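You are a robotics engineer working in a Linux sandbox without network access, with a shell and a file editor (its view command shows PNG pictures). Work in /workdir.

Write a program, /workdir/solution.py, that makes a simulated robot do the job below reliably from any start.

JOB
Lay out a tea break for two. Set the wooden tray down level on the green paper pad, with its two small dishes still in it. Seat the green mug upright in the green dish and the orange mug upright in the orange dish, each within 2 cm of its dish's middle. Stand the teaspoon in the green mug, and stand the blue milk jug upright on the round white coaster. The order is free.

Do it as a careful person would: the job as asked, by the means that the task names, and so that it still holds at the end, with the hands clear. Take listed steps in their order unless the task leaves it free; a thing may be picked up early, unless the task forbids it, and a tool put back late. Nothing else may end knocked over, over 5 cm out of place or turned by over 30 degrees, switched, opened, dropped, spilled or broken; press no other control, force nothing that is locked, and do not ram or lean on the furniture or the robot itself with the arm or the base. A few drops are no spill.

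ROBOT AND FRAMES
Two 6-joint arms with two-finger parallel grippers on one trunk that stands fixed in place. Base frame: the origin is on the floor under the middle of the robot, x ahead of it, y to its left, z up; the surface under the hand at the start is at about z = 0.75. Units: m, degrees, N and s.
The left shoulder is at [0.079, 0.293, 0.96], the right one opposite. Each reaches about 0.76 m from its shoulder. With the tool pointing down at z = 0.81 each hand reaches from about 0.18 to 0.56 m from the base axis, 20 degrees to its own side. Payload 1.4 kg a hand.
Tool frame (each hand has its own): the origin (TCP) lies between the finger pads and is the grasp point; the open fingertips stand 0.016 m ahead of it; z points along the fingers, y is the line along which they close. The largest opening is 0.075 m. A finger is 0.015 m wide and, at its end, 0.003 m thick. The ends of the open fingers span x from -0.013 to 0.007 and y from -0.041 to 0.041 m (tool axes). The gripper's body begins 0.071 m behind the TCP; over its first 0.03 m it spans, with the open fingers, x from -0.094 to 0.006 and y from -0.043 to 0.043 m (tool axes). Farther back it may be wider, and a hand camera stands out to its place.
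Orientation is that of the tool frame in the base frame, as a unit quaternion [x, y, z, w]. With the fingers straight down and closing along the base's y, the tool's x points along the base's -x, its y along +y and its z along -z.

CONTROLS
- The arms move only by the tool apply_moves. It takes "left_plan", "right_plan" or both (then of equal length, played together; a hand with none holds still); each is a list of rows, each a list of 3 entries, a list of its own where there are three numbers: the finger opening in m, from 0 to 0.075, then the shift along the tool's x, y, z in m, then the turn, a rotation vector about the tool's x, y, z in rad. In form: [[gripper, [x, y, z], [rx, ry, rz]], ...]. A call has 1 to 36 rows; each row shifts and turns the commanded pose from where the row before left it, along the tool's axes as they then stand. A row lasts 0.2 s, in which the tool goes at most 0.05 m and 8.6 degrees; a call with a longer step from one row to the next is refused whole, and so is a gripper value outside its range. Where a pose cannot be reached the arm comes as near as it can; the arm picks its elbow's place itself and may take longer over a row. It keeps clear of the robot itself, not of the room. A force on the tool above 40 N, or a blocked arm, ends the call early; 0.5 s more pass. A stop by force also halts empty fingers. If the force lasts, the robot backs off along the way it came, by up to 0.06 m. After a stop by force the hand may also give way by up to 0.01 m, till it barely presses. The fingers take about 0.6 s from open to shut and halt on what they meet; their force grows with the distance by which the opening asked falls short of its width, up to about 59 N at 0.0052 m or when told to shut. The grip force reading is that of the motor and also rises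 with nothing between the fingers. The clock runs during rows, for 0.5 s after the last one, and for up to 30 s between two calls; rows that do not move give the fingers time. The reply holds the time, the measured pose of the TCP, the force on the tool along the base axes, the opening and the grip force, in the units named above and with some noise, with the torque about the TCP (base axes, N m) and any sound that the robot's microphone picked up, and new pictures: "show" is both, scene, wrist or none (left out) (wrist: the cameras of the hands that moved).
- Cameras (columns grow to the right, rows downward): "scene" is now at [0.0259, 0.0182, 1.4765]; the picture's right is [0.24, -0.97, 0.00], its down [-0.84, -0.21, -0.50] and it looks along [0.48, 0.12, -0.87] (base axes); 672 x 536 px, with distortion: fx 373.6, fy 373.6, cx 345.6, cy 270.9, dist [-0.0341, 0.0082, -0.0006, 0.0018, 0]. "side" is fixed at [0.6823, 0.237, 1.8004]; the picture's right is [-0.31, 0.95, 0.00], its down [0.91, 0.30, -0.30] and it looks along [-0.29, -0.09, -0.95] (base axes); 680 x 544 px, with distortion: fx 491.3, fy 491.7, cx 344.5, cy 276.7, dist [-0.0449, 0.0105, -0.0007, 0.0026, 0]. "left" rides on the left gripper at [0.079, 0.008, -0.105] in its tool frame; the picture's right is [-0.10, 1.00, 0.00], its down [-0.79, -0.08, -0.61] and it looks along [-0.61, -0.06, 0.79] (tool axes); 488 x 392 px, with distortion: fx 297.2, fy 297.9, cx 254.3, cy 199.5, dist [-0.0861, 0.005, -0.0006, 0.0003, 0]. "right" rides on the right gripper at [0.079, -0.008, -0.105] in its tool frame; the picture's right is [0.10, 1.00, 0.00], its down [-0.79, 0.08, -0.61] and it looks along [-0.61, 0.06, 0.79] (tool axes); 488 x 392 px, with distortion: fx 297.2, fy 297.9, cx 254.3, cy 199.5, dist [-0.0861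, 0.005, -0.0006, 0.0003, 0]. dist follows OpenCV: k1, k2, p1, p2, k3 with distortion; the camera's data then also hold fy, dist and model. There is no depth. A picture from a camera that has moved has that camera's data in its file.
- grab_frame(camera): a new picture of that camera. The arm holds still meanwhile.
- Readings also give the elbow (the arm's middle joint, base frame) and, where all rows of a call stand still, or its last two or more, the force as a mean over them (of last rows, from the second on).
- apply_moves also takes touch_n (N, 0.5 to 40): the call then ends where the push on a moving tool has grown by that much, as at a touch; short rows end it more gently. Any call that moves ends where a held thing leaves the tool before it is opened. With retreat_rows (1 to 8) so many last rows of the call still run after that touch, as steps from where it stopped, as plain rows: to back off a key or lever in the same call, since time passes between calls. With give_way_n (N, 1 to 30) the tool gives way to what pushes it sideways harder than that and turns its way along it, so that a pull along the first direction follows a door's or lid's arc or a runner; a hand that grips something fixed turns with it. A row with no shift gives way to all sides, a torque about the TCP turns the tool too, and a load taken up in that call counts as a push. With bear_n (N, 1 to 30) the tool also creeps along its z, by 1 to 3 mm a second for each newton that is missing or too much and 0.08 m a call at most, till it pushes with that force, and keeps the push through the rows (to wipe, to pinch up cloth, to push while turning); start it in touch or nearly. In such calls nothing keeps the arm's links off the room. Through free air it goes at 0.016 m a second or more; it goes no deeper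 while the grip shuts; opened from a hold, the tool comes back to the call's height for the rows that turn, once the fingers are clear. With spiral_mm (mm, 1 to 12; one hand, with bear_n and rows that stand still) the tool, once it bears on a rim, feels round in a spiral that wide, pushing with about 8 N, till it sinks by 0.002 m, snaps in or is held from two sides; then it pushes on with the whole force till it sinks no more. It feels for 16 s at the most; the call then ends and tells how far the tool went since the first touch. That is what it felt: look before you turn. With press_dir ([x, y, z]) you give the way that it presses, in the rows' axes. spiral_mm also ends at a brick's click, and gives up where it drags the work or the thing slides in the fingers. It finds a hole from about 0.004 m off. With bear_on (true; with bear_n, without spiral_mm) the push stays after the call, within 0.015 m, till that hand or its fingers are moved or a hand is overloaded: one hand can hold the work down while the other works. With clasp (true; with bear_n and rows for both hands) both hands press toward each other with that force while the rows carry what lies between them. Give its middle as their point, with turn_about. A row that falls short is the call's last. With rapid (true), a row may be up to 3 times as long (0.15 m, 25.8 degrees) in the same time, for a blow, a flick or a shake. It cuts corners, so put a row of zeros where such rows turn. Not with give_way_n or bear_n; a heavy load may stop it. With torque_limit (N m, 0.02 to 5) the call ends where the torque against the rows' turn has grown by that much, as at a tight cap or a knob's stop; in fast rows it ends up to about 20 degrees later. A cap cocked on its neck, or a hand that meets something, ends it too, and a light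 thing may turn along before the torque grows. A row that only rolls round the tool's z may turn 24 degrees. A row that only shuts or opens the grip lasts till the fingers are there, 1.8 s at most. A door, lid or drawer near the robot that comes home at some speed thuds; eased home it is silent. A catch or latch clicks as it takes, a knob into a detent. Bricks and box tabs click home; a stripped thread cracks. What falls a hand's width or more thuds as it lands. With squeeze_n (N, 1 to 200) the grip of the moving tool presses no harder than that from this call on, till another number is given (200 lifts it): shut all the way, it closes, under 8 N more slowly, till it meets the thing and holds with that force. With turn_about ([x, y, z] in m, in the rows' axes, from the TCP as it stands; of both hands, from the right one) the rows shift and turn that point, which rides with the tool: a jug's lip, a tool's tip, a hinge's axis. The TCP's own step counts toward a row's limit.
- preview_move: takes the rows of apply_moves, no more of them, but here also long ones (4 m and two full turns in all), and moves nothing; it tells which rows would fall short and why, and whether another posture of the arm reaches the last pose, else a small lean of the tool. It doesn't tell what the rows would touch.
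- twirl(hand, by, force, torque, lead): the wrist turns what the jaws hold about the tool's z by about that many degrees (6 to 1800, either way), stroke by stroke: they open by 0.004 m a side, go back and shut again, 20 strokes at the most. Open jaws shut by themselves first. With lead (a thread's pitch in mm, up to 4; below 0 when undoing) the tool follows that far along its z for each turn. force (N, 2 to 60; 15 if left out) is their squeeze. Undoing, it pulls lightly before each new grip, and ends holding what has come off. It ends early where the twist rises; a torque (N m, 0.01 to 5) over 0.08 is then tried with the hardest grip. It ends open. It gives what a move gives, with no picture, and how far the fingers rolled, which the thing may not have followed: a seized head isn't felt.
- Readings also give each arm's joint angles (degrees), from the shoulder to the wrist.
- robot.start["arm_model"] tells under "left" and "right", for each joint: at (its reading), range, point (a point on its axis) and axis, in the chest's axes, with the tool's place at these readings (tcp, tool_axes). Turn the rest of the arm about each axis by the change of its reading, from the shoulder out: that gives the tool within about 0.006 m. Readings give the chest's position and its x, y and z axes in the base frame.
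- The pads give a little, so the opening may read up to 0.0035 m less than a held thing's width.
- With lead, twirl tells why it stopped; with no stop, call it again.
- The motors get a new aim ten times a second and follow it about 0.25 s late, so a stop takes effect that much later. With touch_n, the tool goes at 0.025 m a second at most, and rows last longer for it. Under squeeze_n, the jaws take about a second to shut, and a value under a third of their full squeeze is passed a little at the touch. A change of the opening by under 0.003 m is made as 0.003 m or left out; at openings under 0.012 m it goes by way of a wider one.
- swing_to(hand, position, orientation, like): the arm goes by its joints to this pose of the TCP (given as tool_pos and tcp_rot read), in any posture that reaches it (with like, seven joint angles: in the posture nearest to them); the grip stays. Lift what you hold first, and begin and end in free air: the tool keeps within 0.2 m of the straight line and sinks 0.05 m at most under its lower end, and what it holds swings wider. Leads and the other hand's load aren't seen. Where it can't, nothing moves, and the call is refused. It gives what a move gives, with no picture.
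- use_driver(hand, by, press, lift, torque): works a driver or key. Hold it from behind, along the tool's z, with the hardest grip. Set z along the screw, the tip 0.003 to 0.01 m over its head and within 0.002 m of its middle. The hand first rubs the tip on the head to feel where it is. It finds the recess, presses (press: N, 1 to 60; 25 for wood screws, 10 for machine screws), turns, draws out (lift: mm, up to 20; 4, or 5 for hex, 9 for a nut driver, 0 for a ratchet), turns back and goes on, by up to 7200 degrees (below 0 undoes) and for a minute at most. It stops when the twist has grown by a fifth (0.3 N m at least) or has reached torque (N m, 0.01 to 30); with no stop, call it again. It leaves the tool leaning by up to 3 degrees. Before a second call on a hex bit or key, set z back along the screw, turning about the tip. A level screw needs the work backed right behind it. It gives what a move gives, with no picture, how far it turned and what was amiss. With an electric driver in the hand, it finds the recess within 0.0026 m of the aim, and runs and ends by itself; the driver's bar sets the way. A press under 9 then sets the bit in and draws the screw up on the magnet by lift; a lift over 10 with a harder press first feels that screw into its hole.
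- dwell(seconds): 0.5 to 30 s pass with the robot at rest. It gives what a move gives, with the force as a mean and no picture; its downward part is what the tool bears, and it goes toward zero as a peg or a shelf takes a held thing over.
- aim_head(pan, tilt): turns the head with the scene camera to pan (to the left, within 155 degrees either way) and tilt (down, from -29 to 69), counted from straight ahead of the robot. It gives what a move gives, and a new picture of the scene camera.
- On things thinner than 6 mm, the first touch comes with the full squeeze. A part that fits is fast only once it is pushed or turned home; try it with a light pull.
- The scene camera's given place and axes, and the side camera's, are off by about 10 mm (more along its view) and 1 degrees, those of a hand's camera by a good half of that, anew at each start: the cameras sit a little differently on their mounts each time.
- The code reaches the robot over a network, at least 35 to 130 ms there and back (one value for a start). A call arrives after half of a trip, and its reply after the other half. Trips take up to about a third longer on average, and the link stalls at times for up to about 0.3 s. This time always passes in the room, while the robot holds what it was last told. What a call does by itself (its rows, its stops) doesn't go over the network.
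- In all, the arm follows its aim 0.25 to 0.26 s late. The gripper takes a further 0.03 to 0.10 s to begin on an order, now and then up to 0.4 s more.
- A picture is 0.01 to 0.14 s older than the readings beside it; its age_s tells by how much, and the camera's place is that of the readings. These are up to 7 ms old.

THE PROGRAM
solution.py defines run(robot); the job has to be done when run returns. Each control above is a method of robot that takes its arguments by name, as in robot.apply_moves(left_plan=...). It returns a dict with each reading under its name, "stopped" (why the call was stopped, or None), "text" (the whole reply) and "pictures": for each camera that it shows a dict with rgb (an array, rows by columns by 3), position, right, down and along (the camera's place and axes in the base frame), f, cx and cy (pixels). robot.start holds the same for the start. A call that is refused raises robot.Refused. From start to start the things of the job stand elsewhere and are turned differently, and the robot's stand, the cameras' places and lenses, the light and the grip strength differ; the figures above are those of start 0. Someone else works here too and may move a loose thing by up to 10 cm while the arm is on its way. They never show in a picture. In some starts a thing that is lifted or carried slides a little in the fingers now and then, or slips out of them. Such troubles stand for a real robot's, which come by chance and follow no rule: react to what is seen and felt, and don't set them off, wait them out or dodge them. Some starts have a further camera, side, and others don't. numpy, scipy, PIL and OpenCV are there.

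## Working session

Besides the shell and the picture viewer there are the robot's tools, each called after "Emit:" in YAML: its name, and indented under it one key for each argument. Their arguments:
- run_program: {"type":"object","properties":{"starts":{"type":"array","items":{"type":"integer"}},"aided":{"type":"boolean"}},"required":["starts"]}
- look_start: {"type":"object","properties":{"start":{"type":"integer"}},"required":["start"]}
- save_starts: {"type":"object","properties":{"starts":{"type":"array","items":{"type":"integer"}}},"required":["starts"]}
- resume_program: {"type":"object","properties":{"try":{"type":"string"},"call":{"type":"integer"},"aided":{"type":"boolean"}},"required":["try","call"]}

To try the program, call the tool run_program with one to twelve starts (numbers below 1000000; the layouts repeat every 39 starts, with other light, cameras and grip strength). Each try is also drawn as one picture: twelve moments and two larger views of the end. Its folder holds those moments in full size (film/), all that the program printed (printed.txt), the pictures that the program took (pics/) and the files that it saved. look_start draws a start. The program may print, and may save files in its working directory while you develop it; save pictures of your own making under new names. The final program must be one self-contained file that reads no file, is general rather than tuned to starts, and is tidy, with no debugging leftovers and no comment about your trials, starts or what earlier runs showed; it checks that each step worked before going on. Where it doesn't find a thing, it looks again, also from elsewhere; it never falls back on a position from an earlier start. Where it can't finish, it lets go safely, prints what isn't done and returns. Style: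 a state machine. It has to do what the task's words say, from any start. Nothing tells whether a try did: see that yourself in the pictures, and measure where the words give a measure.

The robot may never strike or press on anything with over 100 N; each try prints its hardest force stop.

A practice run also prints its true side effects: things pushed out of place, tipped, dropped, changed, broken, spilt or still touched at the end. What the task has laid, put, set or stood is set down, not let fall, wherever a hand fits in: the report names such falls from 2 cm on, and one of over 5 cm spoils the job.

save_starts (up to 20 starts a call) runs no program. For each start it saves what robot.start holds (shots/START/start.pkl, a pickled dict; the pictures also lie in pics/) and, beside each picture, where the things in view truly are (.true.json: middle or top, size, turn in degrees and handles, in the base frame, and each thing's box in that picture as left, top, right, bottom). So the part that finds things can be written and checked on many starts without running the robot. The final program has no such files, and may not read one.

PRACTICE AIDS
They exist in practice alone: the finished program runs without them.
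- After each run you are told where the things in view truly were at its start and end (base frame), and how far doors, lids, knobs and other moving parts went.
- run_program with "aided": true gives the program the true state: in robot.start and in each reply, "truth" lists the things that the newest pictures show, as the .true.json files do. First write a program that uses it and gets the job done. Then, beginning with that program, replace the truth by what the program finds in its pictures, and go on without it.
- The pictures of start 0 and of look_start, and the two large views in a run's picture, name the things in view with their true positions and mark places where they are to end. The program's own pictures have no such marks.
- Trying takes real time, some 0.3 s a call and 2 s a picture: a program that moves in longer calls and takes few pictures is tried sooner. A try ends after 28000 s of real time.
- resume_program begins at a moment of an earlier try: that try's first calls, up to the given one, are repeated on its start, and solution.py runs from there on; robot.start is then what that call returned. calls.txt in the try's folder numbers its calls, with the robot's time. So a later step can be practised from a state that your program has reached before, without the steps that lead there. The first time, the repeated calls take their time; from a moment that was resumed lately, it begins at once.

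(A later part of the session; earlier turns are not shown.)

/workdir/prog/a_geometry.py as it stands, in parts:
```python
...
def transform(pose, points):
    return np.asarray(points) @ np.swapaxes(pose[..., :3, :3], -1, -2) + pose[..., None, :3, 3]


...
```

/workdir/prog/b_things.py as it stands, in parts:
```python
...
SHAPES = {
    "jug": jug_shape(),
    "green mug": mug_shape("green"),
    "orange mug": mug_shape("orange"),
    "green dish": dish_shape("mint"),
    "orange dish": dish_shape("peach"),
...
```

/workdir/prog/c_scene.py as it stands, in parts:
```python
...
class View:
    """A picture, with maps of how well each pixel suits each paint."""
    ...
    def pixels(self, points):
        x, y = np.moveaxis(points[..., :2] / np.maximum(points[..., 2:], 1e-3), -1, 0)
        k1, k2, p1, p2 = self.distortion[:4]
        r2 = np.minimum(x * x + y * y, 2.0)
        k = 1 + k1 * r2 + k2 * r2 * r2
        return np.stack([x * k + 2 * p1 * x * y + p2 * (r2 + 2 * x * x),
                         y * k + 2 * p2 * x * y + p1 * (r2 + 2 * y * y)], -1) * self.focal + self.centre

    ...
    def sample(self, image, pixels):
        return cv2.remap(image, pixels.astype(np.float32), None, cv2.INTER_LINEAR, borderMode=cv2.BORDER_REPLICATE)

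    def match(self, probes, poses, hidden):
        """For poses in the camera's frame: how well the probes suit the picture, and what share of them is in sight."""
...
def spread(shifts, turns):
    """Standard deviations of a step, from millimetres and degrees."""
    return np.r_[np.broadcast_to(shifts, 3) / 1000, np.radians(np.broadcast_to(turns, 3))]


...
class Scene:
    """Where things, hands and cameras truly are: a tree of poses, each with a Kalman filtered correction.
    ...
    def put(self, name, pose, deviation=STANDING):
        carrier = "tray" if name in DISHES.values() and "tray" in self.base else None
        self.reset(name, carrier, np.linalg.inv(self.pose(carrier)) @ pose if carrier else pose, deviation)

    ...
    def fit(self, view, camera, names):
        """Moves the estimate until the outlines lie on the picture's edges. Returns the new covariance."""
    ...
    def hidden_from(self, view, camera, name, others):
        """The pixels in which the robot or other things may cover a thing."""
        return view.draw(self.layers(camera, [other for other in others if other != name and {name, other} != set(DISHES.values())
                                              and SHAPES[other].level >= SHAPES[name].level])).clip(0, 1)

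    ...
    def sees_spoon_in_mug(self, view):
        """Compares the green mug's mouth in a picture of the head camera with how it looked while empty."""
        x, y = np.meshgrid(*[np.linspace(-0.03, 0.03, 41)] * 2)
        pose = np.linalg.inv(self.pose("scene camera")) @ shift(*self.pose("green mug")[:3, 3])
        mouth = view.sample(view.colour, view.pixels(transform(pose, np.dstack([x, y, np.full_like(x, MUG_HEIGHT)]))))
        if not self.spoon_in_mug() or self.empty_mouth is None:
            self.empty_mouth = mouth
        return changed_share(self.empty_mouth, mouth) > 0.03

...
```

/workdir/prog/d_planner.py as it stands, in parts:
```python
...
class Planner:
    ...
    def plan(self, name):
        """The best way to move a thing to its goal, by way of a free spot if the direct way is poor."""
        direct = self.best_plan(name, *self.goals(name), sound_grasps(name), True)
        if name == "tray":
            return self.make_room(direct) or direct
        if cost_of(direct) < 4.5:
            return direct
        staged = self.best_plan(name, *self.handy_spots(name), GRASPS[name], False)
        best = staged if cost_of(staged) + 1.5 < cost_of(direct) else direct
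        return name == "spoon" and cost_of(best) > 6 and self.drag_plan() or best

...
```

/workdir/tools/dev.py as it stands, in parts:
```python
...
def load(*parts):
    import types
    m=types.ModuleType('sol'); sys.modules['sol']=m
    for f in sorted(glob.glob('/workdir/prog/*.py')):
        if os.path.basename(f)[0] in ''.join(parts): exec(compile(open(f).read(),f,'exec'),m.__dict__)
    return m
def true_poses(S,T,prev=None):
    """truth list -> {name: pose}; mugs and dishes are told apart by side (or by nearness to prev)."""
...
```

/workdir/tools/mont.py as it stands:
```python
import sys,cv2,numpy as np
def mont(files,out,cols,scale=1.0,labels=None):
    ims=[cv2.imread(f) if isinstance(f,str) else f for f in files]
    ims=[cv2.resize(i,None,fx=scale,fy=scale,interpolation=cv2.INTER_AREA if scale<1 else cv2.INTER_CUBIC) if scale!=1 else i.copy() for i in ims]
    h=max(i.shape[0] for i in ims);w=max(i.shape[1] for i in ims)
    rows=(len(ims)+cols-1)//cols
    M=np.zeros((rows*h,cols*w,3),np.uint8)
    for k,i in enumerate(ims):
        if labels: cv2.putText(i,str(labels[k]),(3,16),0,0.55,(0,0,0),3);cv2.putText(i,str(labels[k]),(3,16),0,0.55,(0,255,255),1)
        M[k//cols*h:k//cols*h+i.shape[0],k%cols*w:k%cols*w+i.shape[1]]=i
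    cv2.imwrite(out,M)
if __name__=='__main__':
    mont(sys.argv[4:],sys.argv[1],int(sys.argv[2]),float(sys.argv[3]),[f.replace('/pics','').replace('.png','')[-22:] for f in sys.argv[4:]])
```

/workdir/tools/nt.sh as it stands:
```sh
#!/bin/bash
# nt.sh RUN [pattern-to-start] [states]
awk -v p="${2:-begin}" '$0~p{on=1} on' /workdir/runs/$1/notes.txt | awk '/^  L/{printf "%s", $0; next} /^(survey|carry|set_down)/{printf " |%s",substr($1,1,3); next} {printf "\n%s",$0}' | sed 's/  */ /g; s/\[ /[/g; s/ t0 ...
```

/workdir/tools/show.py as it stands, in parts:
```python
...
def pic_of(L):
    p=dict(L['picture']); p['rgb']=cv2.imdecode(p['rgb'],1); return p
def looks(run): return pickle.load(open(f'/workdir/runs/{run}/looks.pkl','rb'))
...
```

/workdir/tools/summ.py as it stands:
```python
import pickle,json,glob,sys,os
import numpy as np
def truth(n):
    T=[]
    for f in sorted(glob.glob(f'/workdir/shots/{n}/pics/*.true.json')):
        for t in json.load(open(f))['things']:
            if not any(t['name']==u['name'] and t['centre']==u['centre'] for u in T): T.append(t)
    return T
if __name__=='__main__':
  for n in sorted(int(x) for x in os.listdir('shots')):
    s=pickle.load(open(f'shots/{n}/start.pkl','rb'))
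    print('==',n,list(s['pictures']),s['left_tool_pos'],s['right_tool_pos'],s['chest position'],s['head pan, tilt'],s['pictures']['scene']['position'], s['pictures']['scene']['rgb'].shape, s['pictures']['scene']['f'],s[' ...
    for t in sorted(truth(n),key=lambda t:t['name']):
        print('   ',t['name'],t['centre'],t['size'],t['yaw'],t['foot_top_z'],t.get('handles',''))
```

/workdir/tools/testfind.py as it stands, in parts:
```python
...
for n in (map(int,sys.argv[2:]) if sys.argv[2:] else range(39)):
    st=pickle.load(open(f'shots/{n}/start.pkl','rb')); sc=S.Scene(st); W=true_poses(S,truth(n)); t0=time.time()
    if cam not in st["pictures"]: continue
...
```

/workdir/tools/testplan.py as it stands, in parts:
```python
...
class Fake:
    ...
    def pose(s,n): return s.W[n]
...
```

Emit:
run_program:
  starts: [27,16,38,14,10]
  aided: true

```text
start 27: the program ran to its end; ended at 55 s after 19 calls; force stops 0; side effects: none; picture: runs/017_start27/film.png
truly, at the start (base frame, m): finished work tray middle [0.744, -0.05, 0.765], turned -90.0 degrees; paper pad middle [0.497, -0.025, 0.753], turned 88.0 degrees; mug middle [0.529, 0.282, 0.797], turned -90.0 degrees; clay trinket dish middle [0.729, -0.006, 0.764], turned -90.0 degrees; mug middle [0.43, -0.228, 0.797], turned -90.0 degrees; clay trinket dish middle [0.759, -0.094, 0.764], turned -90.0 degrees; teaspoon middle [0.801, -0.271, 0.757], turned 131.0 degrees; milk jug middle [0.656, 0.387, 0.8], turned -61.0 degrees; coaster blank middle [0.752, 0.246, 0.752], turned -101.0 degrees
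truly, at the end (base frame, m): finished work tray middle [0.744, -0.05, 0.765], turned -90.0 degrees; paper pad middle [0.497, -0.025, 0.753], turned 88.0 degrees; mug middle [0.529, 0.282, 0.797], turned -90.0 degrees; clay trinket dish middle [0.729, -0.006, 0.764], turned -90.0 degrees; mug middle [0.43, -0.228, 0.797], turned -90.0 degrees; clay trinket dish middle [0.759, -0.094, 0.764], turned -90.0 degrees; teaspoon middle [0.719, -0.302, 0.757], turned 137.0 degrees; milk jug middle [0.656, 0.387, 0.8], turned -61.0 degrees; coaster blank middle [0.752, 0.246, 0.752], turned -101.0 degrees
Not done: the spoon is not in its place at the green mug (it did not come to rest there).
tries {'spoon': 1} stops 0 t 55.4

start 16: the program ran to its end; ended at 51 s after 17 calls; force stops 0; side effects: none; picture: runs/017_start16/film.png
truly, at the start (base frame, m): finished work tray middle [0.65, -0.01, 0.765], turned -90.0 degrees; paper pad middle [0.423, 0.0, 0.753], turned -90.0 degrees; mug middle [0.38, 0.198, 0.797], turned -90.0 degrees; clay trinket dish middle [0.635, 0.034, 0.764], turned -90.0 degrees; mug middle [0.483, -0.2, 0.797], turned -90.0 degrees; clay trinket dish middle [0.665, -0.054, 0.764], turned -90.0 degrees; teaspoon middle [0.662, -0.347, 0.757], turned 71.0 degrees; milk jug middle [0.583, 0.395, 0.8], turned 71.0 degrees; coaster blank middle [0.744, 0.303, 0.752], turned -121.0 degrees
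truly, at the end (base frame, m): finished work tray middle [0.65, -0.01, 0.765], turned -90.0 degrees; paper pad middle [0.423, 0.0, 0.753], turned -90.0 degrees; mug middle [0.38, 0.198, 0.797], turned -90.0 degrees; clay trinket dish middle [0.635, 0.034, 0.764], turned -90.0 degrees; mug middle [0.483, -0.2, 0.797], turned -90.0 degrees; clay trinket dish middle [0.665, -0.054, 0.764], turned -90.0 degrees; teaspoon middle [0.655, -0.36, 0.757], turned 77.0 degrees; milk jug middle [0.583, 0.395, 0.8], turned 71.0 degrees; coaster blank middle [0.744, 0.303, 0.752], turned -121.0 degrees
Not done: the spoon is not in its place at the green mug (it did not come to rest there).
tries {'spoon': 1} stops 0 t 50.9

start 38: the program ran to its end; ended at 39 s after 15 calls; force stops 0; side effects: none; picture: runs/017_start38/film.png
truly, at the start (base frame, m): finished work tray middle [0.65, -0.048, 0.765], turned -90.0 degrees; paper pad middle [0.396, -0.069, 0.753], turned -161.0 degrees; mug middle [0.391, 0.179, 0.797], turned -90.0 degrees; clay trinket dish middle [0.635, -0.004, 0.764], turned -90.0 degrees; mug middle [0.423, -0.426, 0.797], turned -90.0 degrees; clay trinket dish middle [0.665, -0.092, 0.764], turned -90.0 degrees; teaspoon middle [0.675, -0.285, 0.757], turned -107.0 degrees; milk jug middle [0.497, 0.362, 0.8], turned 13.0 degrees; coaster blank middle [0.677, 0.346, 0.752], turned 146.0 degrees
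truly, at the end (base frame, m): finished work tray middle [0.65, -0.048, 0.765], turned -90.0 degrees; paper pad middle [0.396, -0.069, 0.753], turned -161.0 degrees; mug middle [0.391, 0.179, 0.797], turned -90.0 degrees; clay trinket dish middle [0.635, -0.004, 0.764], turned -90.0 degrees; mug middle [0.423, -0.426, 0.797], turned -90.0 degrees; clay trinket dish middle [0.665, -0.092, 0.764], turned -90.0 degrees; teaspoon middle [0.675, -0.285, 0.757], turned -107.0 degrees; milk jug middle [0.497, 0.362, 0.8], turned 13.0 degrees; coaster blank middle [0.677, 0.346, 0.752], turned 146.0 degrees
Not done: the spoon is not in its place at the green mug (it did not come to rest there).
tries {'spoon': 1} stops 0 t 38.8

start 14: the program ran to its end; ended at 51 s after 18 calls; force stops 0; side effects: none; picture: runs/017_start14/film.png
truly, at the start (base frame, m): finished work tray middle [0.685, -0.1, 0.765], turned -90.0 degrees; paper pad middle [0.36, -0.066, 0.753], turned 103.0 degrees; mug middle [0.373, 0.153, 0.797], turned -90.0 degrees; clay trinket dish middle [0.67, -0.056, 0.764], turned -90.0 degrees; mug middle [0.498, -0.279, 0.797], turned -90.0 degrees; clay trinket dish middle [0.7, -0.144, 0.764], turned -90.0 degrees; teaspoon middle [0.643, -0.405, 0.757], turned -11.0 degrees; milk jug middle [0.593, 0.294, 0.8], turned 107.0 degrees; coaster blank middle [0.749, 0.267, 0.752], turned -6.0 degrees
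truly, at the end (base frame, m): finished work tray middle [0.685, -0.1, 0.765], turned -90.0 degrees; paper pad middle [0.36, -0.066, 0.753], turned 103.0 degrees; mug middle [0.373, 0.153, 0.797], turned -90.0 degrees; clay trinket dish middle [0.67, -0.056, 0.764], turned -90.0 degrees; mug middle [0.498, -0.279, 0.797], turned -90.0 degrees; clay trinket dish middle [0.7, -0.144, 0.764], turned -90.0 degrees; teaspoon middle [0.566, -0.434, 0.757], turned -46.0 degrees; milk jug middle [0.593, 0.294, 0.8], turned 107.0 degrees; coaster blank middle [0.749, 0.267, 0.752], turned -6.0 degrees
Not done: the spoon is not in its place at the green mug (it did not come to rest there).
tries {'spoon': 1} stops 0 t 50.9

start 10: the program ran to its end; ended at 36 s after 13 calls; force stops 0; side effects: none; picture: runs/017_start10/film.png
truly, at the start (base frame, m): finished work tray middle [0.72, -0.05, 0.765], turned -90.0 degrees; paper pad middle [0.399, -0.057, 0.753], turned 22.0 degrees; mug middle [0.495, 0.339, 0.797], turned -90.0 degrees; clay trinket dish middle [0.705, -0.006, 0.764], turned -90.0 degrees; mug middle [0.438, -0.331, 0.797], turned -90.0 degrees; clay trinket dish middle [0.735, -0.094, 0.764], turned -90.0 degrees; teaspoon middle [0.642, -0.398, 0.757], turned -48.0 degrees; milk jug middle [0.668, 0.386, 0.8], turned 57.0 degrees; coaster blank middle [0.626, 0.201, 0.752], turned 70.0 degrees
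truly, at the end (base frame, m): finished work tray middle [0.72, -0.05, 0.765], turned -90.0 degrees; paper pad middle [0.399, -0.057, 0.753], turned 22.0 degrees; mug middle [0.495, 0.339, 0.797], turned -90.0 degrees; clay trinket dish middle [0.705, -0.006, 0.764], turned -90.0 degrees; mug middle [0.438, -0.331, 0.797], turned -90.0 degrees; clay trinket dish middle [0.735, -0.094, 0.764], turned -90.0 degrees; teaspoon middle [0.575, -0.336, 0.757], turned -48.0 degrees; milk jug middle [0.668, 0.386, 0.8], turned 57.0 degrees; coaster blank middle [0.626, 0.201, 0.752], turned 70.0 degrees
Not done: the spoon is not in its place at the green mug (it did not come to rest there).
tries {'spoon': 1} stops 0 t 35.6
```

```bash
cd /workdir && for n in 27 16 38 14 10; do echo == $n; tools/nt.sh 017_start$n "^approach" 40 250; done
```

```text
== 27
approach c4 t11 spoon* r [249 -519 1017] gap75.0 cost2.7 tilt54 L2ri tr(-18 0 0 y-2) sp(-31 -2 0 y-13) L3ri tr?(-18 0 0 y-2) sp(-29 -3 0 y-12) 
DRAG from [765. -237.] 119 to [669. -277.] at [1. -2. 8.]
drag c8 t26 spoon* r [723 -241 794] gap34.5 |sur L4sc tr(-18 0 0 y-2) sp(-2 -5 0 t0/13) 
finish c19 t55 

== 16
approach c5 t12 spoon* r [249 -519 1019] gap75.0 cost0.9 tilt40 L3ri sp(-4 -1 0 y-2) L4ri sp(-5 0 0 y-3) 
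DRAG from [673. -285.] 68 to [571. -343.] at [2. -1. 7.]
drag c9 t25 spoon* r [643 -289 805] gap34.3 |sur L5sc sp?(3 13 0 y-9 t0/13) MISSING ['spoon']
finish c17 t50 

== 38
approach c4 t11 spoon* r [249 -521 1018] gap75.0 cost0.9 tilt39 L2ri sp(-2 0 0 y4) L3ri sp(0 -10 0 y12) L4ri sp?(0 -10 0 y12) MISSING ['spoon']
back_off c10 t27 spoon* r [657 -354 802] gap33.5 off[-3 1 -40 0 1 0] |sur L5sc sp(-4 10 0 y-172) MISSING []
finish c15 t38 

== 14
approach c4 t11 spoon* r [249 -521 1018] gap75.0 cost1.0 tilt39 L2ri sp(5 -1 0 y1) L3ri sp(6 -3 0 y2) L4ri sp(7 -4 0 y2) 
DRAG from [701. -407.] -9 to [593. -463.] at [2. 1. 8.]
drag c10 t26 spoon* r [667 -406 799] gap34.3 |sur L5sc sp(3 -2 0 y-1 t0/18) 
finish c18 t50 

== 10
approach c4 t11 spoon* r [249 -522 1016] gap75.1 cost0.9 tilt39 L2ri sp(1 -4 0 y-1) L3ri sp?(68 -66 0 y-1) MISSING ['spoon']
back_off c8 t23 spoon* r [640 -435 802] gap34.0 off[-4 0 -39 0 0 0] |sur L4sc sp(-2 -1 0) MISSING []
finish c13 t35 
```

```bash
cd /workdir && sed -i 's/name == "spoon" and cost_of(best) > 6/name == "spoon" and cost_of(best) > 8/' prog/d_planner.py && OMP_NUM_THREADS=1 python3 tools/show.py 017_start27 1 2 3 017_start38 2 3 4 5 017_start16 5
```

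```text
(no output)
```

View /workdir/out/m1.png

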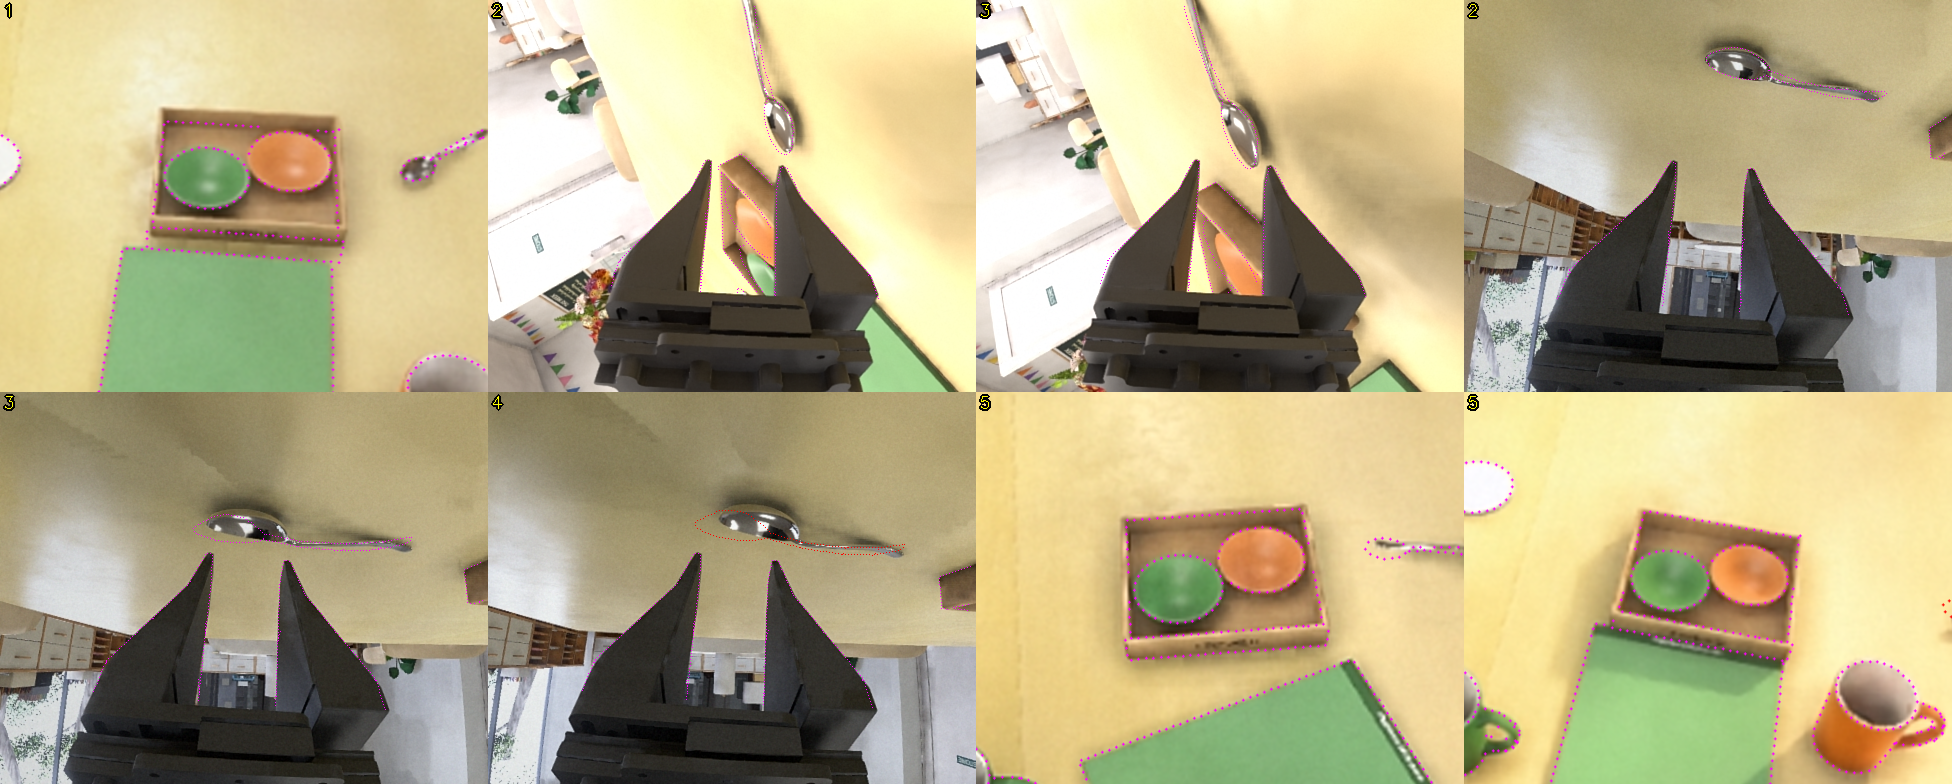

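Emit:
save_starts:
  starts: [40,41,42,43,44,45,46,47,48,49,50,51,52,53,54,55,56,57,58,59]

```text
shots/40: start.pkl, pics/000_scene.true.json, pics/000_right.true.json, pics/000_left.true.json, pics/000_side.true.json
shots/41: start.pkl, pics/000_scene.true.json, pics/000_right.true.json, pics/000_left.true.json, pics/000_side.true.json
shots/42: start.pkl, pics/000_scene.true.json, pics/000_right.true.json, pics/000_left.true.json, pics/000_side.true.json
shots/43: start.pkl, pics/000_scene.true.json, pics/000_right.true.json, pics/000_left.true.json, pics/000_side.true.json
shots/44: start.pkl, pics/000_scene.true.json, pics/000_right.true.json, pics/000_left.true.json, pics/000_side.true.json
shots/45: start.pkl, pics/000_scene.true.json, pics/000_right.true.json, pics/000_left.true.json, pics/000_side.true.json
shots/46: start.pkl, pics/000_scene.true.json, pics/000_right.true.json, pics/000_left.true.json, pics/000_side.true.json
shots/47: start.pkl, pics/000_scene.true.json, pics/000_right.true.json, pics/000_left.true.json, pics/000_side.true.json
shots/48: start.pkl, pics/000_scene.true.json, pics/000_right.true.json, pics/000_left.true.json, pics/000_side.true.json
shots/49: start.pkl, pics/000_scene.true.json, pics/000_right.true.json, pics/000_left.true.json, pics/000_side.true.json
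shots/50: start.pkl, pics/000_scene.true.json, pics/000_right.true.json, pics/000_left.true.json, pics/000_side.true.json
shots/51: start.pkl, pics/000_scene.true.json, pics/000_right.true.json, pics/000_left.true.json, pics/000_side.true.json
shots/52: start.pkl, pics/000_scene.true.json, pics/000_right.true.json, pics/000_left.true.json, pics/000_side.true.json
shots/53: start.pkl, pics/000_scene.true.json, pics/000_right.true.json, pics/000_left.true.json, pics/000_side.true.json
shots/54: start.pkl, pics/000_scene.true.json, pics/000_right.true.json, pics/000_left.true.json, pics/000_side.true.json
shots/55: start.pkl, pics/000_scene.true.json, pics/000_right.true.json, pics/000_left.true.json, pics/000_side.true.json
shots/56: start.pkl, pics/000_scene.true.json, pics/000_right.true.json, pics/000_left.true.json, pics/000_side.true.json
shots/57: start.pkl, pics/000_scene.true.json, pics/000_right.true.json, pics/000_left.true.json, pics/000_side.true.json
shots/58: start.pkl, pics/000_scene.true.json, pics/000_right.true.json, pics/000_left.true.json, pics/000_side.true.json
shots/59: start.pkl, pics/000_scene.true.json, pics/000_right.true.json, pics/000_left.true.json, pics/000_side.true.json
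```

Emit:
save_starts:
  starts: [60,61,62,63,64,65,66,67,68,69,70,71,72,73,74,75,76,77,78,79]

```text
shots/60: start.pkl, pics/000_scene.true.json, pics/000_right.true.json, pics/000_left.true.json, pics/000_side.true.json
shots/61: start.pkl, pics/000_scene.true.json, pics/000_right.true.json, pics/000_left.true.json, pics/000_side.true.json
shots/62: start.pkl, pics/000_scene.true.json, pics/000_right.true.json, pics/000_left.true.json, pics/000_side.true.json
shots/63: start.pkl, pics/000_scene.true.json, pics/000_right.true.json, pics/000_left.true.json, pics/000_side.true.json
shots/64: start.pkl, pics/000_scene.true.json, pics/000_right.true.json, pics/000_left.true.json, pics/000_side.true.json
shots/65: start.pkl, pics/000_scene.true.json, pics/000_right.true.json, pics/000_left.true.json, pics/000_side.true.json
shots/66: start.pkl, pics/000_scene.true.json, pics/000_right.true.json, pics/000_left.true.json, pics/000_side.true.json
shots/67: start.pkl, pics/000_scene.true.json, pics/000_right.true.json, pics/000_left.true.json, pics/000_side.true.json
shots/68: start.pkl, pics/000_scene.true.json, pics/000_right.true.json, pics/000_left.true.json, pics/000_side.true.json
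shots/69: start.pkl, pics/000_scene.true.json, pics/000_right.true.json, pics/000_left.true.json, pics/000_side.true.json
shots/70: start.pkl, pics/000_scene.true.json, pics/000_right.true.json, pics/000_left.true.json, pics/000_side.true.json
shots/71: start.pkl, pics/000_scene.true.json, pics/000_right.true.json, pics/000_left.true.json, pics/000_side.true.json
shots/72: start.pkl, pics/000_scene.true.json, pics/000_right.true.json, pics/000_left.true.json, pics/000_side.true.json
shots/73: start.pkl, pics/000_scene.true.json, pics/000_right.true.json, pics/000_left.true.json, pics/000_side.true.json
shots/74: start.pkl, pics/000_scene.true.json, pics/000_right.true.json, pics/000_left.true.json, pics/000_side.true.json
shots/75: start.pkl, pics/000_scene.true.json, pics/000_right.true.json, pics/000_left.true.json, pics/000_side.true.json
shots/76: start.pkl, pics/000_scene.true.json, pics/000_right.true.json, pics/000_left.true.json, pics/000_side.true.json
shots/77: start.pkl, pics/000_scene.true.json, pics/000_right.true.json, pics/000_left.true.json, pics/000_side.true.json
shots/78: start.pkl, pics/000_scene.true.json, pics/000_right.true.json, pics/000_left.true.json, pics/000_side.true.json
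shots/79: start.pkl, pics/000_scene.true.json, pics/000_right.true.json, pics/000_left.true.json, pics/000_side.true.json
```

```bash
cd /workdir && nproc; OMP_NUM_THREADS=1 python3 tools/testfind.py side $(seq 40 79) > /tmp/side.txt; cp out/m1.png out/m2.png; OMP_NUM_THREADS=1 python3 tools/testfind.py scene $(seq 40 79); echo SIDE; cat /tmp/side.txt
```

```text
2
41 4.3s orange mug [ 2. -3. -0. 90.] (0.94,0.59)
42 3.6s orange mug [-1.  1.  0. 90.] (0.69,0.24)
46 4.4s orange mug [ -1.  -2.  -0. -16.] (0.95,0.83)
50 4.3s pad [45.  0.  0.  0.] (0.97,0.62) coaster [-440.  208.   -0.    0.] (0.60,0.00)
53 3.9s MISS jug (0.95,0.71)
56 3.3s MISS green mug (0.71,0.46)
57 4.4s orange mug [-4. -3.  0. 40.] (0.69,0.31)
58 3.6s MISS green mug (0.83,0.44)
64 4.7s tray [22.  1.  0.  1.] (0.67,1.00)
69 4.5s orange mug [ -1.   2.   0. -77.] (0.94,1.00)
70 3.9s MISS jug (0.96,0.44) orange mug [ 1.  1. -0. 92.] (0.83,0.60)
72 4.4s orange mug [ 1. -2.  0. 90.] (0.78,0.32)
73 4.3s tray [ 16. -19.   0.   0.] (0.98,0.77)
76 4.3s orange mug [ 3. -5. -0. 19.] (0.48,0.62)
77 3.1s spoon [ 3. 30.  0.  1.] (0.31,0.50)
78 3.7s MISS tray (0.37,1.00)
jug [0.85 0.88 0.95] 20
green mug [0.77 0.91 0.97] 21
orange mug [0.48 0.88 0.95] 23
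green dish [0.96 0.99 0.99] 38
orange dish [0.8  0.92 0.99] 37
tray [0.37 0.69 0.97] 38
pad [0.97 0.98 0.99] 40
coaster [0.98 0.99 0.99] 27
spoon [0.46 0.68 0.9 ] 13
SIDE
41 4.7s MISS green mug (0.52,0.85)
45 5.0s green mug [ -3.  -5.   0. -29.] (0.92,0.96)
46 5.3s MISS coaster (0.99,1.00)
50 4.4s green dish [-111.  -98.    0.    0.] (0.60,0.00) MISS tray (0.97,0.63) pad [-33.  34.  -0. -90.] (0.96,0.38)
51 4.3s MISS jug (0.44,1.00) MISS green mug (0.49,1.00)
52 4.2s green mug [-13.  -6.  -0.   5.] (0.70,0.50)
53 5.0s orange mug [  1.  -4.   0. -90.] (0.91,0.90)
54 4.0s MISS green mug (0.69,0.42) spoon [ -24.  -99.    0. -172.] (0.70,0.47)
57 4.0s MISS green mug (0.38,0.50)
58 4.5s MISS green mug (0.82,0.60)
60 4.3s MISS orange mug (0.53,0.82)
61 4.6s orange mug [ 0. -1. -0. 61.] (0.87,0.69)
64 5.0s jug [ -2.   2.  -0. -13.] (0.98,0.81) MISS orange mug (0.58,1.00)
67 5.2s orange mug [-2.  1. -0. 31.] (0.97,0.81)
71 4.9s jug [  -0.   -1.   -0. -151.] (0.94,0.33) MISS orange mug (0.43,1.00)
73 4.9s MISS green mug (0.45,1.00)
75 4.7s MISS orange mug (0.33,0.77)
76 4.4s MISS spoon (0.69,0.43)
77 5.1s MISS spoon (0.93,0.44)
jug [0.44 0.86 0.94] 34
green mug [0.38 0.55 0.94] 33
orange mug [0.33 0.54 0.94] 33
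green dish [0.92 0.99 0.99] 39
orange dish [0.89 0.97 0.99] 40
tray [0.4  0.73 0.94] 40
pad [0.91 0.97 0.99] 39
coaster [0.98 0.99 0.99] 40
spoon [0.75 0.89 0.95] 34
```

```bash
cd /workdir && OMP_NUM_THREADS=1 python3 tools/testfind.py scene 53 64 78 >/dev/null; cp out/m1.png /tmp/a.png; OMP_NUM_THREADS=1 python3 tools/testfind.py side 46 51 50 > /dev/null; python3 -c "
import cv2,numpy as np
a=cv2.imread('/tmp/a.png'); b=cv2.imread('out/m1.png'); w=min(a.shape[1],b.shape[1]); cv2.imwrite('out/m1.png',np.vstack([a[:,:w],b[:,:w]]))"
```

```text
(no output)
```

View /workdir/out/m1.png

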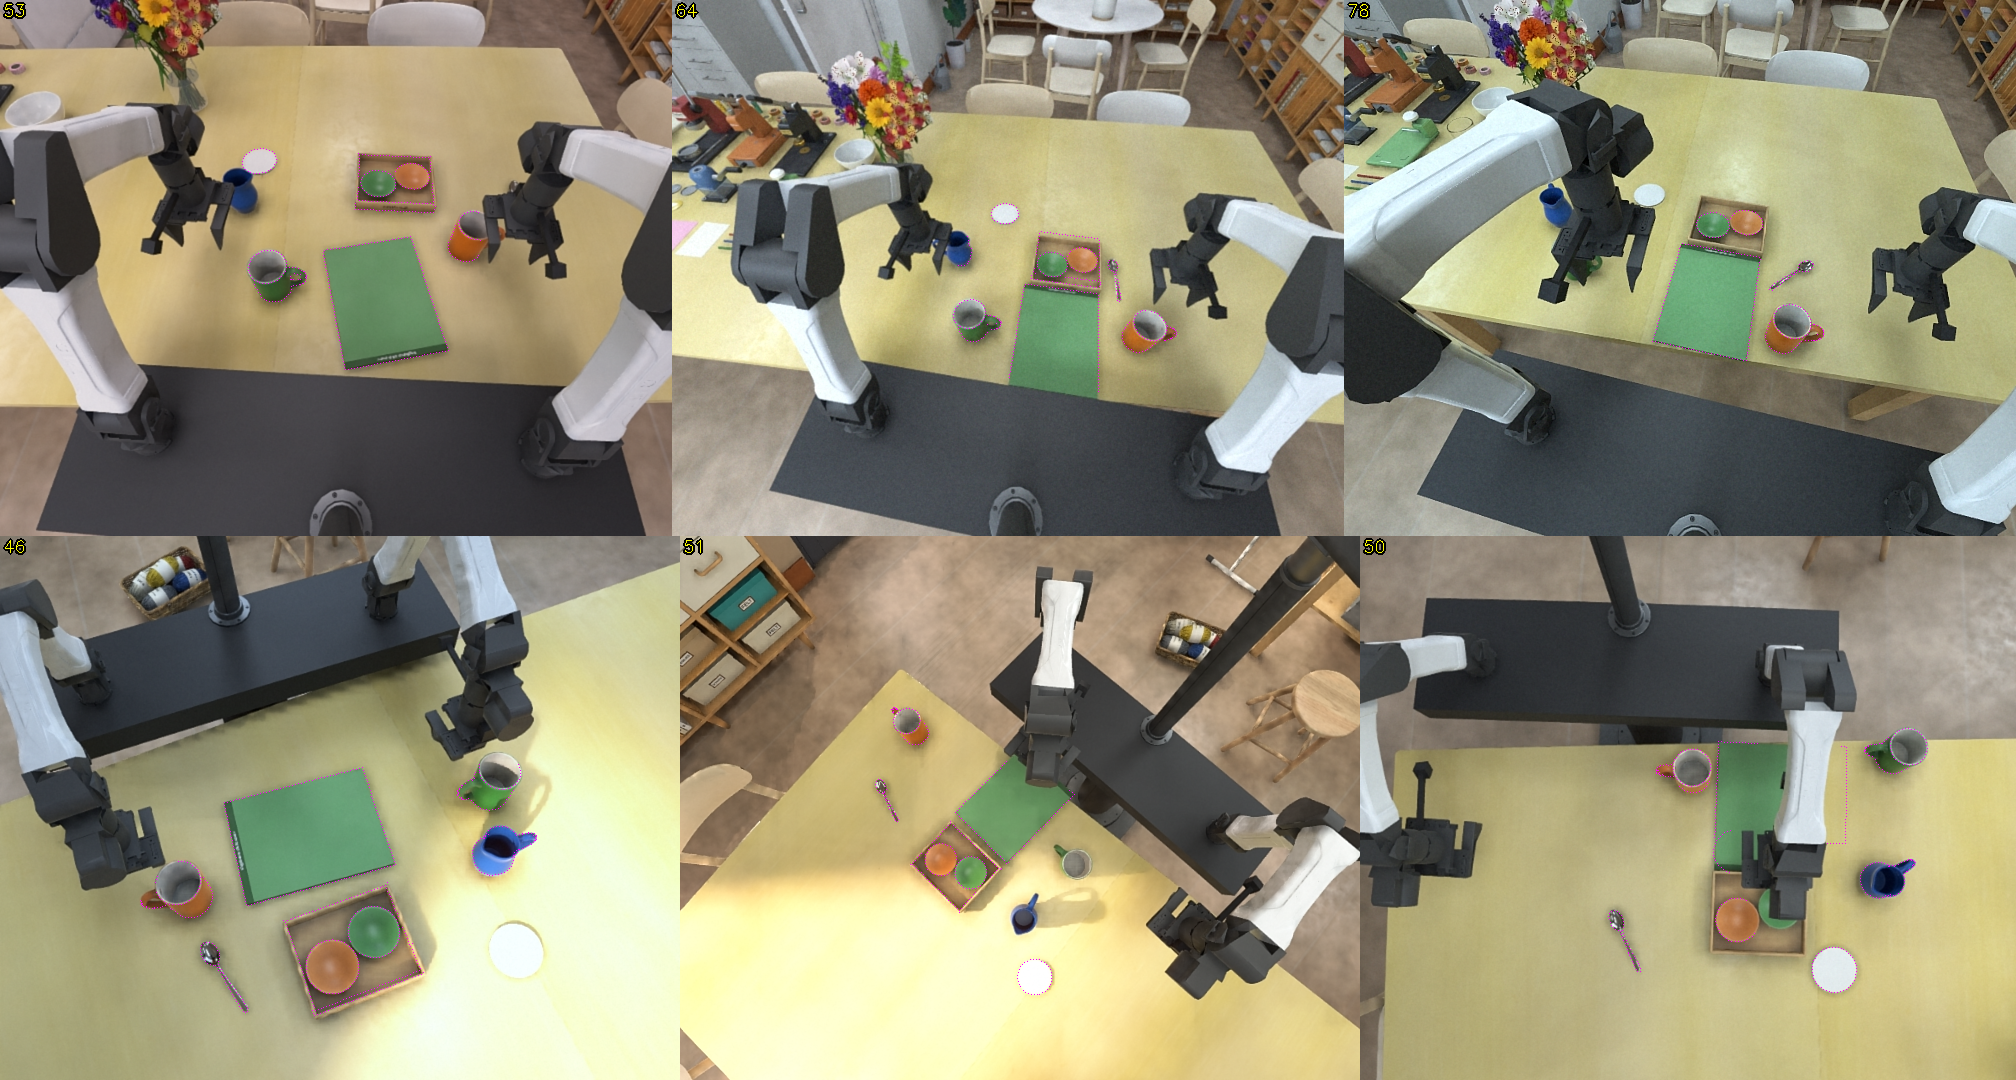

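```bash
cd /workdir && cat > /tmp/cast.py <<'E'
import sys; sys.path.insert(0,'tools')
from dev import *
S=load('abc'); rows=[]
for n in range(80):
    st=pickle.load(open(f'shots/{n}/start.pkl','rb')); W=true_poses(S,truth(n)); r=[n]
    for cam in ('scene','left','right'):
        v=S.View(st['pictures'][cam]); c=v.colour[::4,::4].reshape(-1,3); m=(abs(c[:,0])<.2)&(c[:,1]<.14)&(c[:,1]>-.35)&(c[:,2]>-.7)
        r+=list(np.median(c[m],0)) if m.sum()>500 else [np.nan]*3
    v=S.View(st['pictures']['scene']); ref=S.Scene(st); ref.base['scene camera']=v.given_pose
    for k in S.SHAPES: ref.put(k,W[k],S.spread(.1,.1))
    ref.fit(v,'scene',list(S.SHAPES)); T=np.linalg.inv(ref.pose('scene camera'))@W['tray']
    s,sh=v.match(S.SHAPES['tray'].probes,T[None],ref.hidden_from(v,'scene','tray',S.SHAPES))
    pr=S.SHAPES['tray'].probes[1]; col=np.median(v.sample(v.colour,v.pixels(S.transform(T[None],pr.points)))[0],0)
    rows.append(r+[s[0],sh[0],*col])
R=np.array(rows); print(np.round(np.nanpercentile(R[:,1:10],[0,5,50,95,100],axis=0),2))
R=R[R[:,11]>.7]; print(np.round(R[np.argsort(R[:,10])][:14][:,[0,1,2,3,10,12,13,14]],2)); print(np.corrcoef(R[:,[1,2,3,10,12,13]].T).round(2))
E
OMP_NUM_THREADS=1 python3 /tmp/cast.py
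```

```text
[[-0.1  -0.06 -0.16 -0.11 -0.1  -0.41 -0.06 -0.06 -0.3 ]
 [-0.05 -0.03 -0.12 -0.05 -0.08 -0.16 -0.05 -0.03 -0.18]
 [-0.    0.01 -0.   -0.   -0.02  0.02  0.    0.01 -0.02]
 [ 0.05  0.06  0.14  0.05  0.04  0.16  0.04  0.06  0.11]
 [ 0.09  0.07  0.21  0.08  0.08  0.21  0.13  0.09  0.24]]
[[78.   -0.1   0.04 -0.04  0.37 -0.01  0.07 -0.32]
 [21.   -0.06  0.04  0.09  0.56  0.02  0.06 -0.23]
 [44.   -0.03  0.05  0.09  0.64  0.08  0.05 -0.3 ]
 [64.   -0.05  0.05 -0.04  0.67  0.04  0.05 -0.38]
 [60.   -0.03  0.06  0.12  0.68  0.07  0.08 -0.25]
 [72.   -0.04 -0.01 -0.01  0.69  0.05  0.   -0.4 ]
 [55.   -0.01  0.03  0.07  0.71  0.09  0.02 -0.35]
 [25.   -0.05  0.06 -0.05  0.71  0.05  0.07 -0.49]
 [39.    0.    0.02 -0.02  0.71  0.1   0.03 -0.38]
 [79.   -0.02  0.06  0.18  0.75  0.08  0.05 -0.22]
 [11.   -0.02  0.01  0.11  0.82  0.08  0.01 -0.25]
 [ 5.    0.03  0.03  0.05  0.83  0.14  0.02 -0.36]
 [24.    0.02 -0.03 -0.01  0.87  0.13 -0.04 -0.39]
 [45.   -0.02  0.03 -0.    0.88  0.07  0.02 -0.43]]
[[ 1.   -0.59 -0.3   0.45  0.95 -0.65]
 [-0.59  1.    0.18 -0.4  -0.55  0.84]
 [-0.3   0.18  1.   -0.19 -0.18  0.09]
 [ 0.45 -0.4  -0.19  1.    0.47 -0.4 ]
 [ 0.95 -0.55 -0.18  0.47  1.   -0.69]
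 [-0.65  0.84  0.09 -0.4  -0.69  1.  ]]
```

```bash
cd /workdir && cat > /tmp/cast2.py <<'E'
import sys; sys.path.insert(0,'tools')
from show import *
def cast(rgb):
    red,green,blue=np.moveaxis(np.log(rgb[::4,::4].astype(np.float32)+6),2,0); u,v,light=red-green-.09,blue-green+.35,green-5.3
    m=(abs(u)<.14)&(abs(v)<.12)&(light>-.5)&(rgb[::4,::4].max(2)<252)
    return np.median(u[m]),np.median(v[m]),m.mean()
for run in ['015_start26','015_start28','015_start31','015_start33','015_start34','015_start36','014_start11','014_start22','014_start25']:
    D={}
    for L in looks(run): D.setdefault(L['camera'],[]).append(cast(pic_of(L)['rgb']))
    print(run[4:],' | '.join('%s u%s v%s n%.2f'%(c[:2],np.round(np.nanpercentile(np.array(d)[:,0],[0,50,100])*100).astype(int),np.round(np.nanpercentile(np.array(d)[:,1],[0,50,100])*100).astype(int),np.array(d)[:,2].min()) for c,d in sorted(D.items()) if c!='side'))
E
OMP_NUM_THREADS=1 python3 /tmp/cast2.py 2>/dev/null
```

```text
start26 le u[-1  1  3] v[-7 -5  8] n0.10 | ri u[2 3 7] v[-9 -4  4] n0.10 | sc u[3 3 4] v[-6 -6 -5] n0.25
start28 le u[-11 -10  -5] v[-4  1  2] n0.12 | ri u[-4 -3  7] v[2 5 7] n0.01 | sc u[-2 -2 -2] v[1 1 2] n0.29
start31 le u[-5 -4 -3] v[1 3 4] n0.20 | ri u[-3 -2  7] v[-3  0  5] n0.06 | sc u[-1 -1 -1] v[-1 -1 -1] n0.27
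start33 ri u[-3  1  9] v[-4  4 11] n0.01 | sc u[1 1 1] v[1 1 2] n0.20
start34 le u[-5 -4  8] v[1 2 6] n0.01 | ri u[-6 -5 -3] v[-4  4  8] n0.02 | sc u[-3 -3 -3] v[1 2 4] n0.26
start36 le u[-3 -1  0] v[-4 -2  4] n0.08 | ri u[-1  8 11] v[-7 -3  8] n0.00 | sc u[2 3 3] v[-1  0  1] n0.17
start11 le u[-3  0  7] v[-4 -1  6] n0.07 | ri u[-1 -1  0] v[-2  2  3] n0.20 | sc u[-2 -2 -1] v[0 1 2] n0.23
start22 le u[-4 -2  1] v[-3  1  5] n0.10 | ri u[-2 -2  0] v[3 4 9] n0.01 | sc u[-1 -1  0] v[-2 -1  0] n0.29
start25 le u[-6 -5 -3] v[-1  6  9] n0.07 | ri u[-3 -1  8] v[-1  3  5] n0.17 | sc u[-4 -4 -4] v[4 5 6] n0.24
```

```bash
cd /workdir && cat > /tmp/tray.py <<'E'
import sys; sys.path.insert(0,'tools')
from dev import *
S=load('abc'); ims=[]; ns=[78,21,44,64,60,72,55,27]
for n in ns:
    st=pickle.load(open(f'shots/{n}/start.pkl','rb')); W=true_poses(S,truth(n))
    v=S.View(st['pictures']['scene']); ref=S.Scene(st); ref.base['scene camera']=v.given_pose
    for k in S.SHAPES: ref.put(k,W[k],S.spread(.1,.1))
    ref.fit(v,'scene',list(S.SHAPES)); T=np.linalg.inv(ref.pose('scene camera'))@W['tray']
    hid=ref.hidden_from(v,'scene','tray',S.SHAPES); print(n,[np.round(v.match([p],T[None],hid)[0][0],2) for p in S.SHAPES['tray'].probes],end=' ')
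    c=v.pixels(T[:3,3]); k=4; im=cv2.getRectSubPix(cv2.resize(st['pictures']['scene']['rgb'][...,::-1].copy(),None,fx=k,fy=k,interpolation=cv2.INTER_CUBIC),(480,360),tuple((c+.5)*k-.5))
    pr=S.SHAPES['tray'].probes[0]; X=S.transform(T[None],pr.points); f=-((pr.facing@T[:3,:3].T)*X[0]).sum(1)/np.linalg.norm(pr.facing,axis=1)/np.linalg.norm(X[0],axis=1)>.15
    print(np.round(np.median(v.sample(v.colour,v.pixels(X))[0][f],0),2),np.round(np.median(v.sample(v.colour,v.pixels(S.transform(T[None],pr.beside[0])))[0][f],0),2))
    for P,col in ((pr.points,(0,0,255)),(pr.beside[0],(255,0,0))):
        for q in v.pixels(S.transform(T,P[f])): cv2.circle(im,tuple(((q-c)*k+(240,180)).astype(int)),1,col,-1)
    ims.append(im)
mont(ims,'out/m1.png',4,1,ns)
E
OMP_NUM_THREADS=1 python3 /tmp/tray.py
```

```text
78 [np.float64(0.21), np.float64(0.87)] [-0.15  0.04 -0.72] [-0.55  0.01 -0.52]
21 [np.float64(0.42), np.float64(0.98)] [-0.08  0.04 -0.63] [-0.47  0.02 -0.5 ]
44 [np.float64(0.52), np.float64(0.99)] [-0.06  0.01 -0.69] [-0.42  0.01 -0.41]
64 [np.float64(0.57), np.float64(0.97)] [-0.06  0.03 -0.64] [-0.48  0.01 -0.6 ]
60 [np.float64(0.58), np.float64(0.98)] [-0.05  0.03 -0.63] [-0.42  0.03 -0.45]
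72 [np.float64(0.59), np.float64(0.98)] [-0.07  0.03 -0.65] [-0.23 -0.   -0.33]
55 [np.float64(0.61), np.float64(0.98)] [-0.05 -0.01 -0.62] [-0.43 -0.03 -0.49]
27 [np.float64(0.98), np.float64(0.99)] [ 0.13 -0.1  -0.75] [ 0.01 -0.06 -0.35]
```

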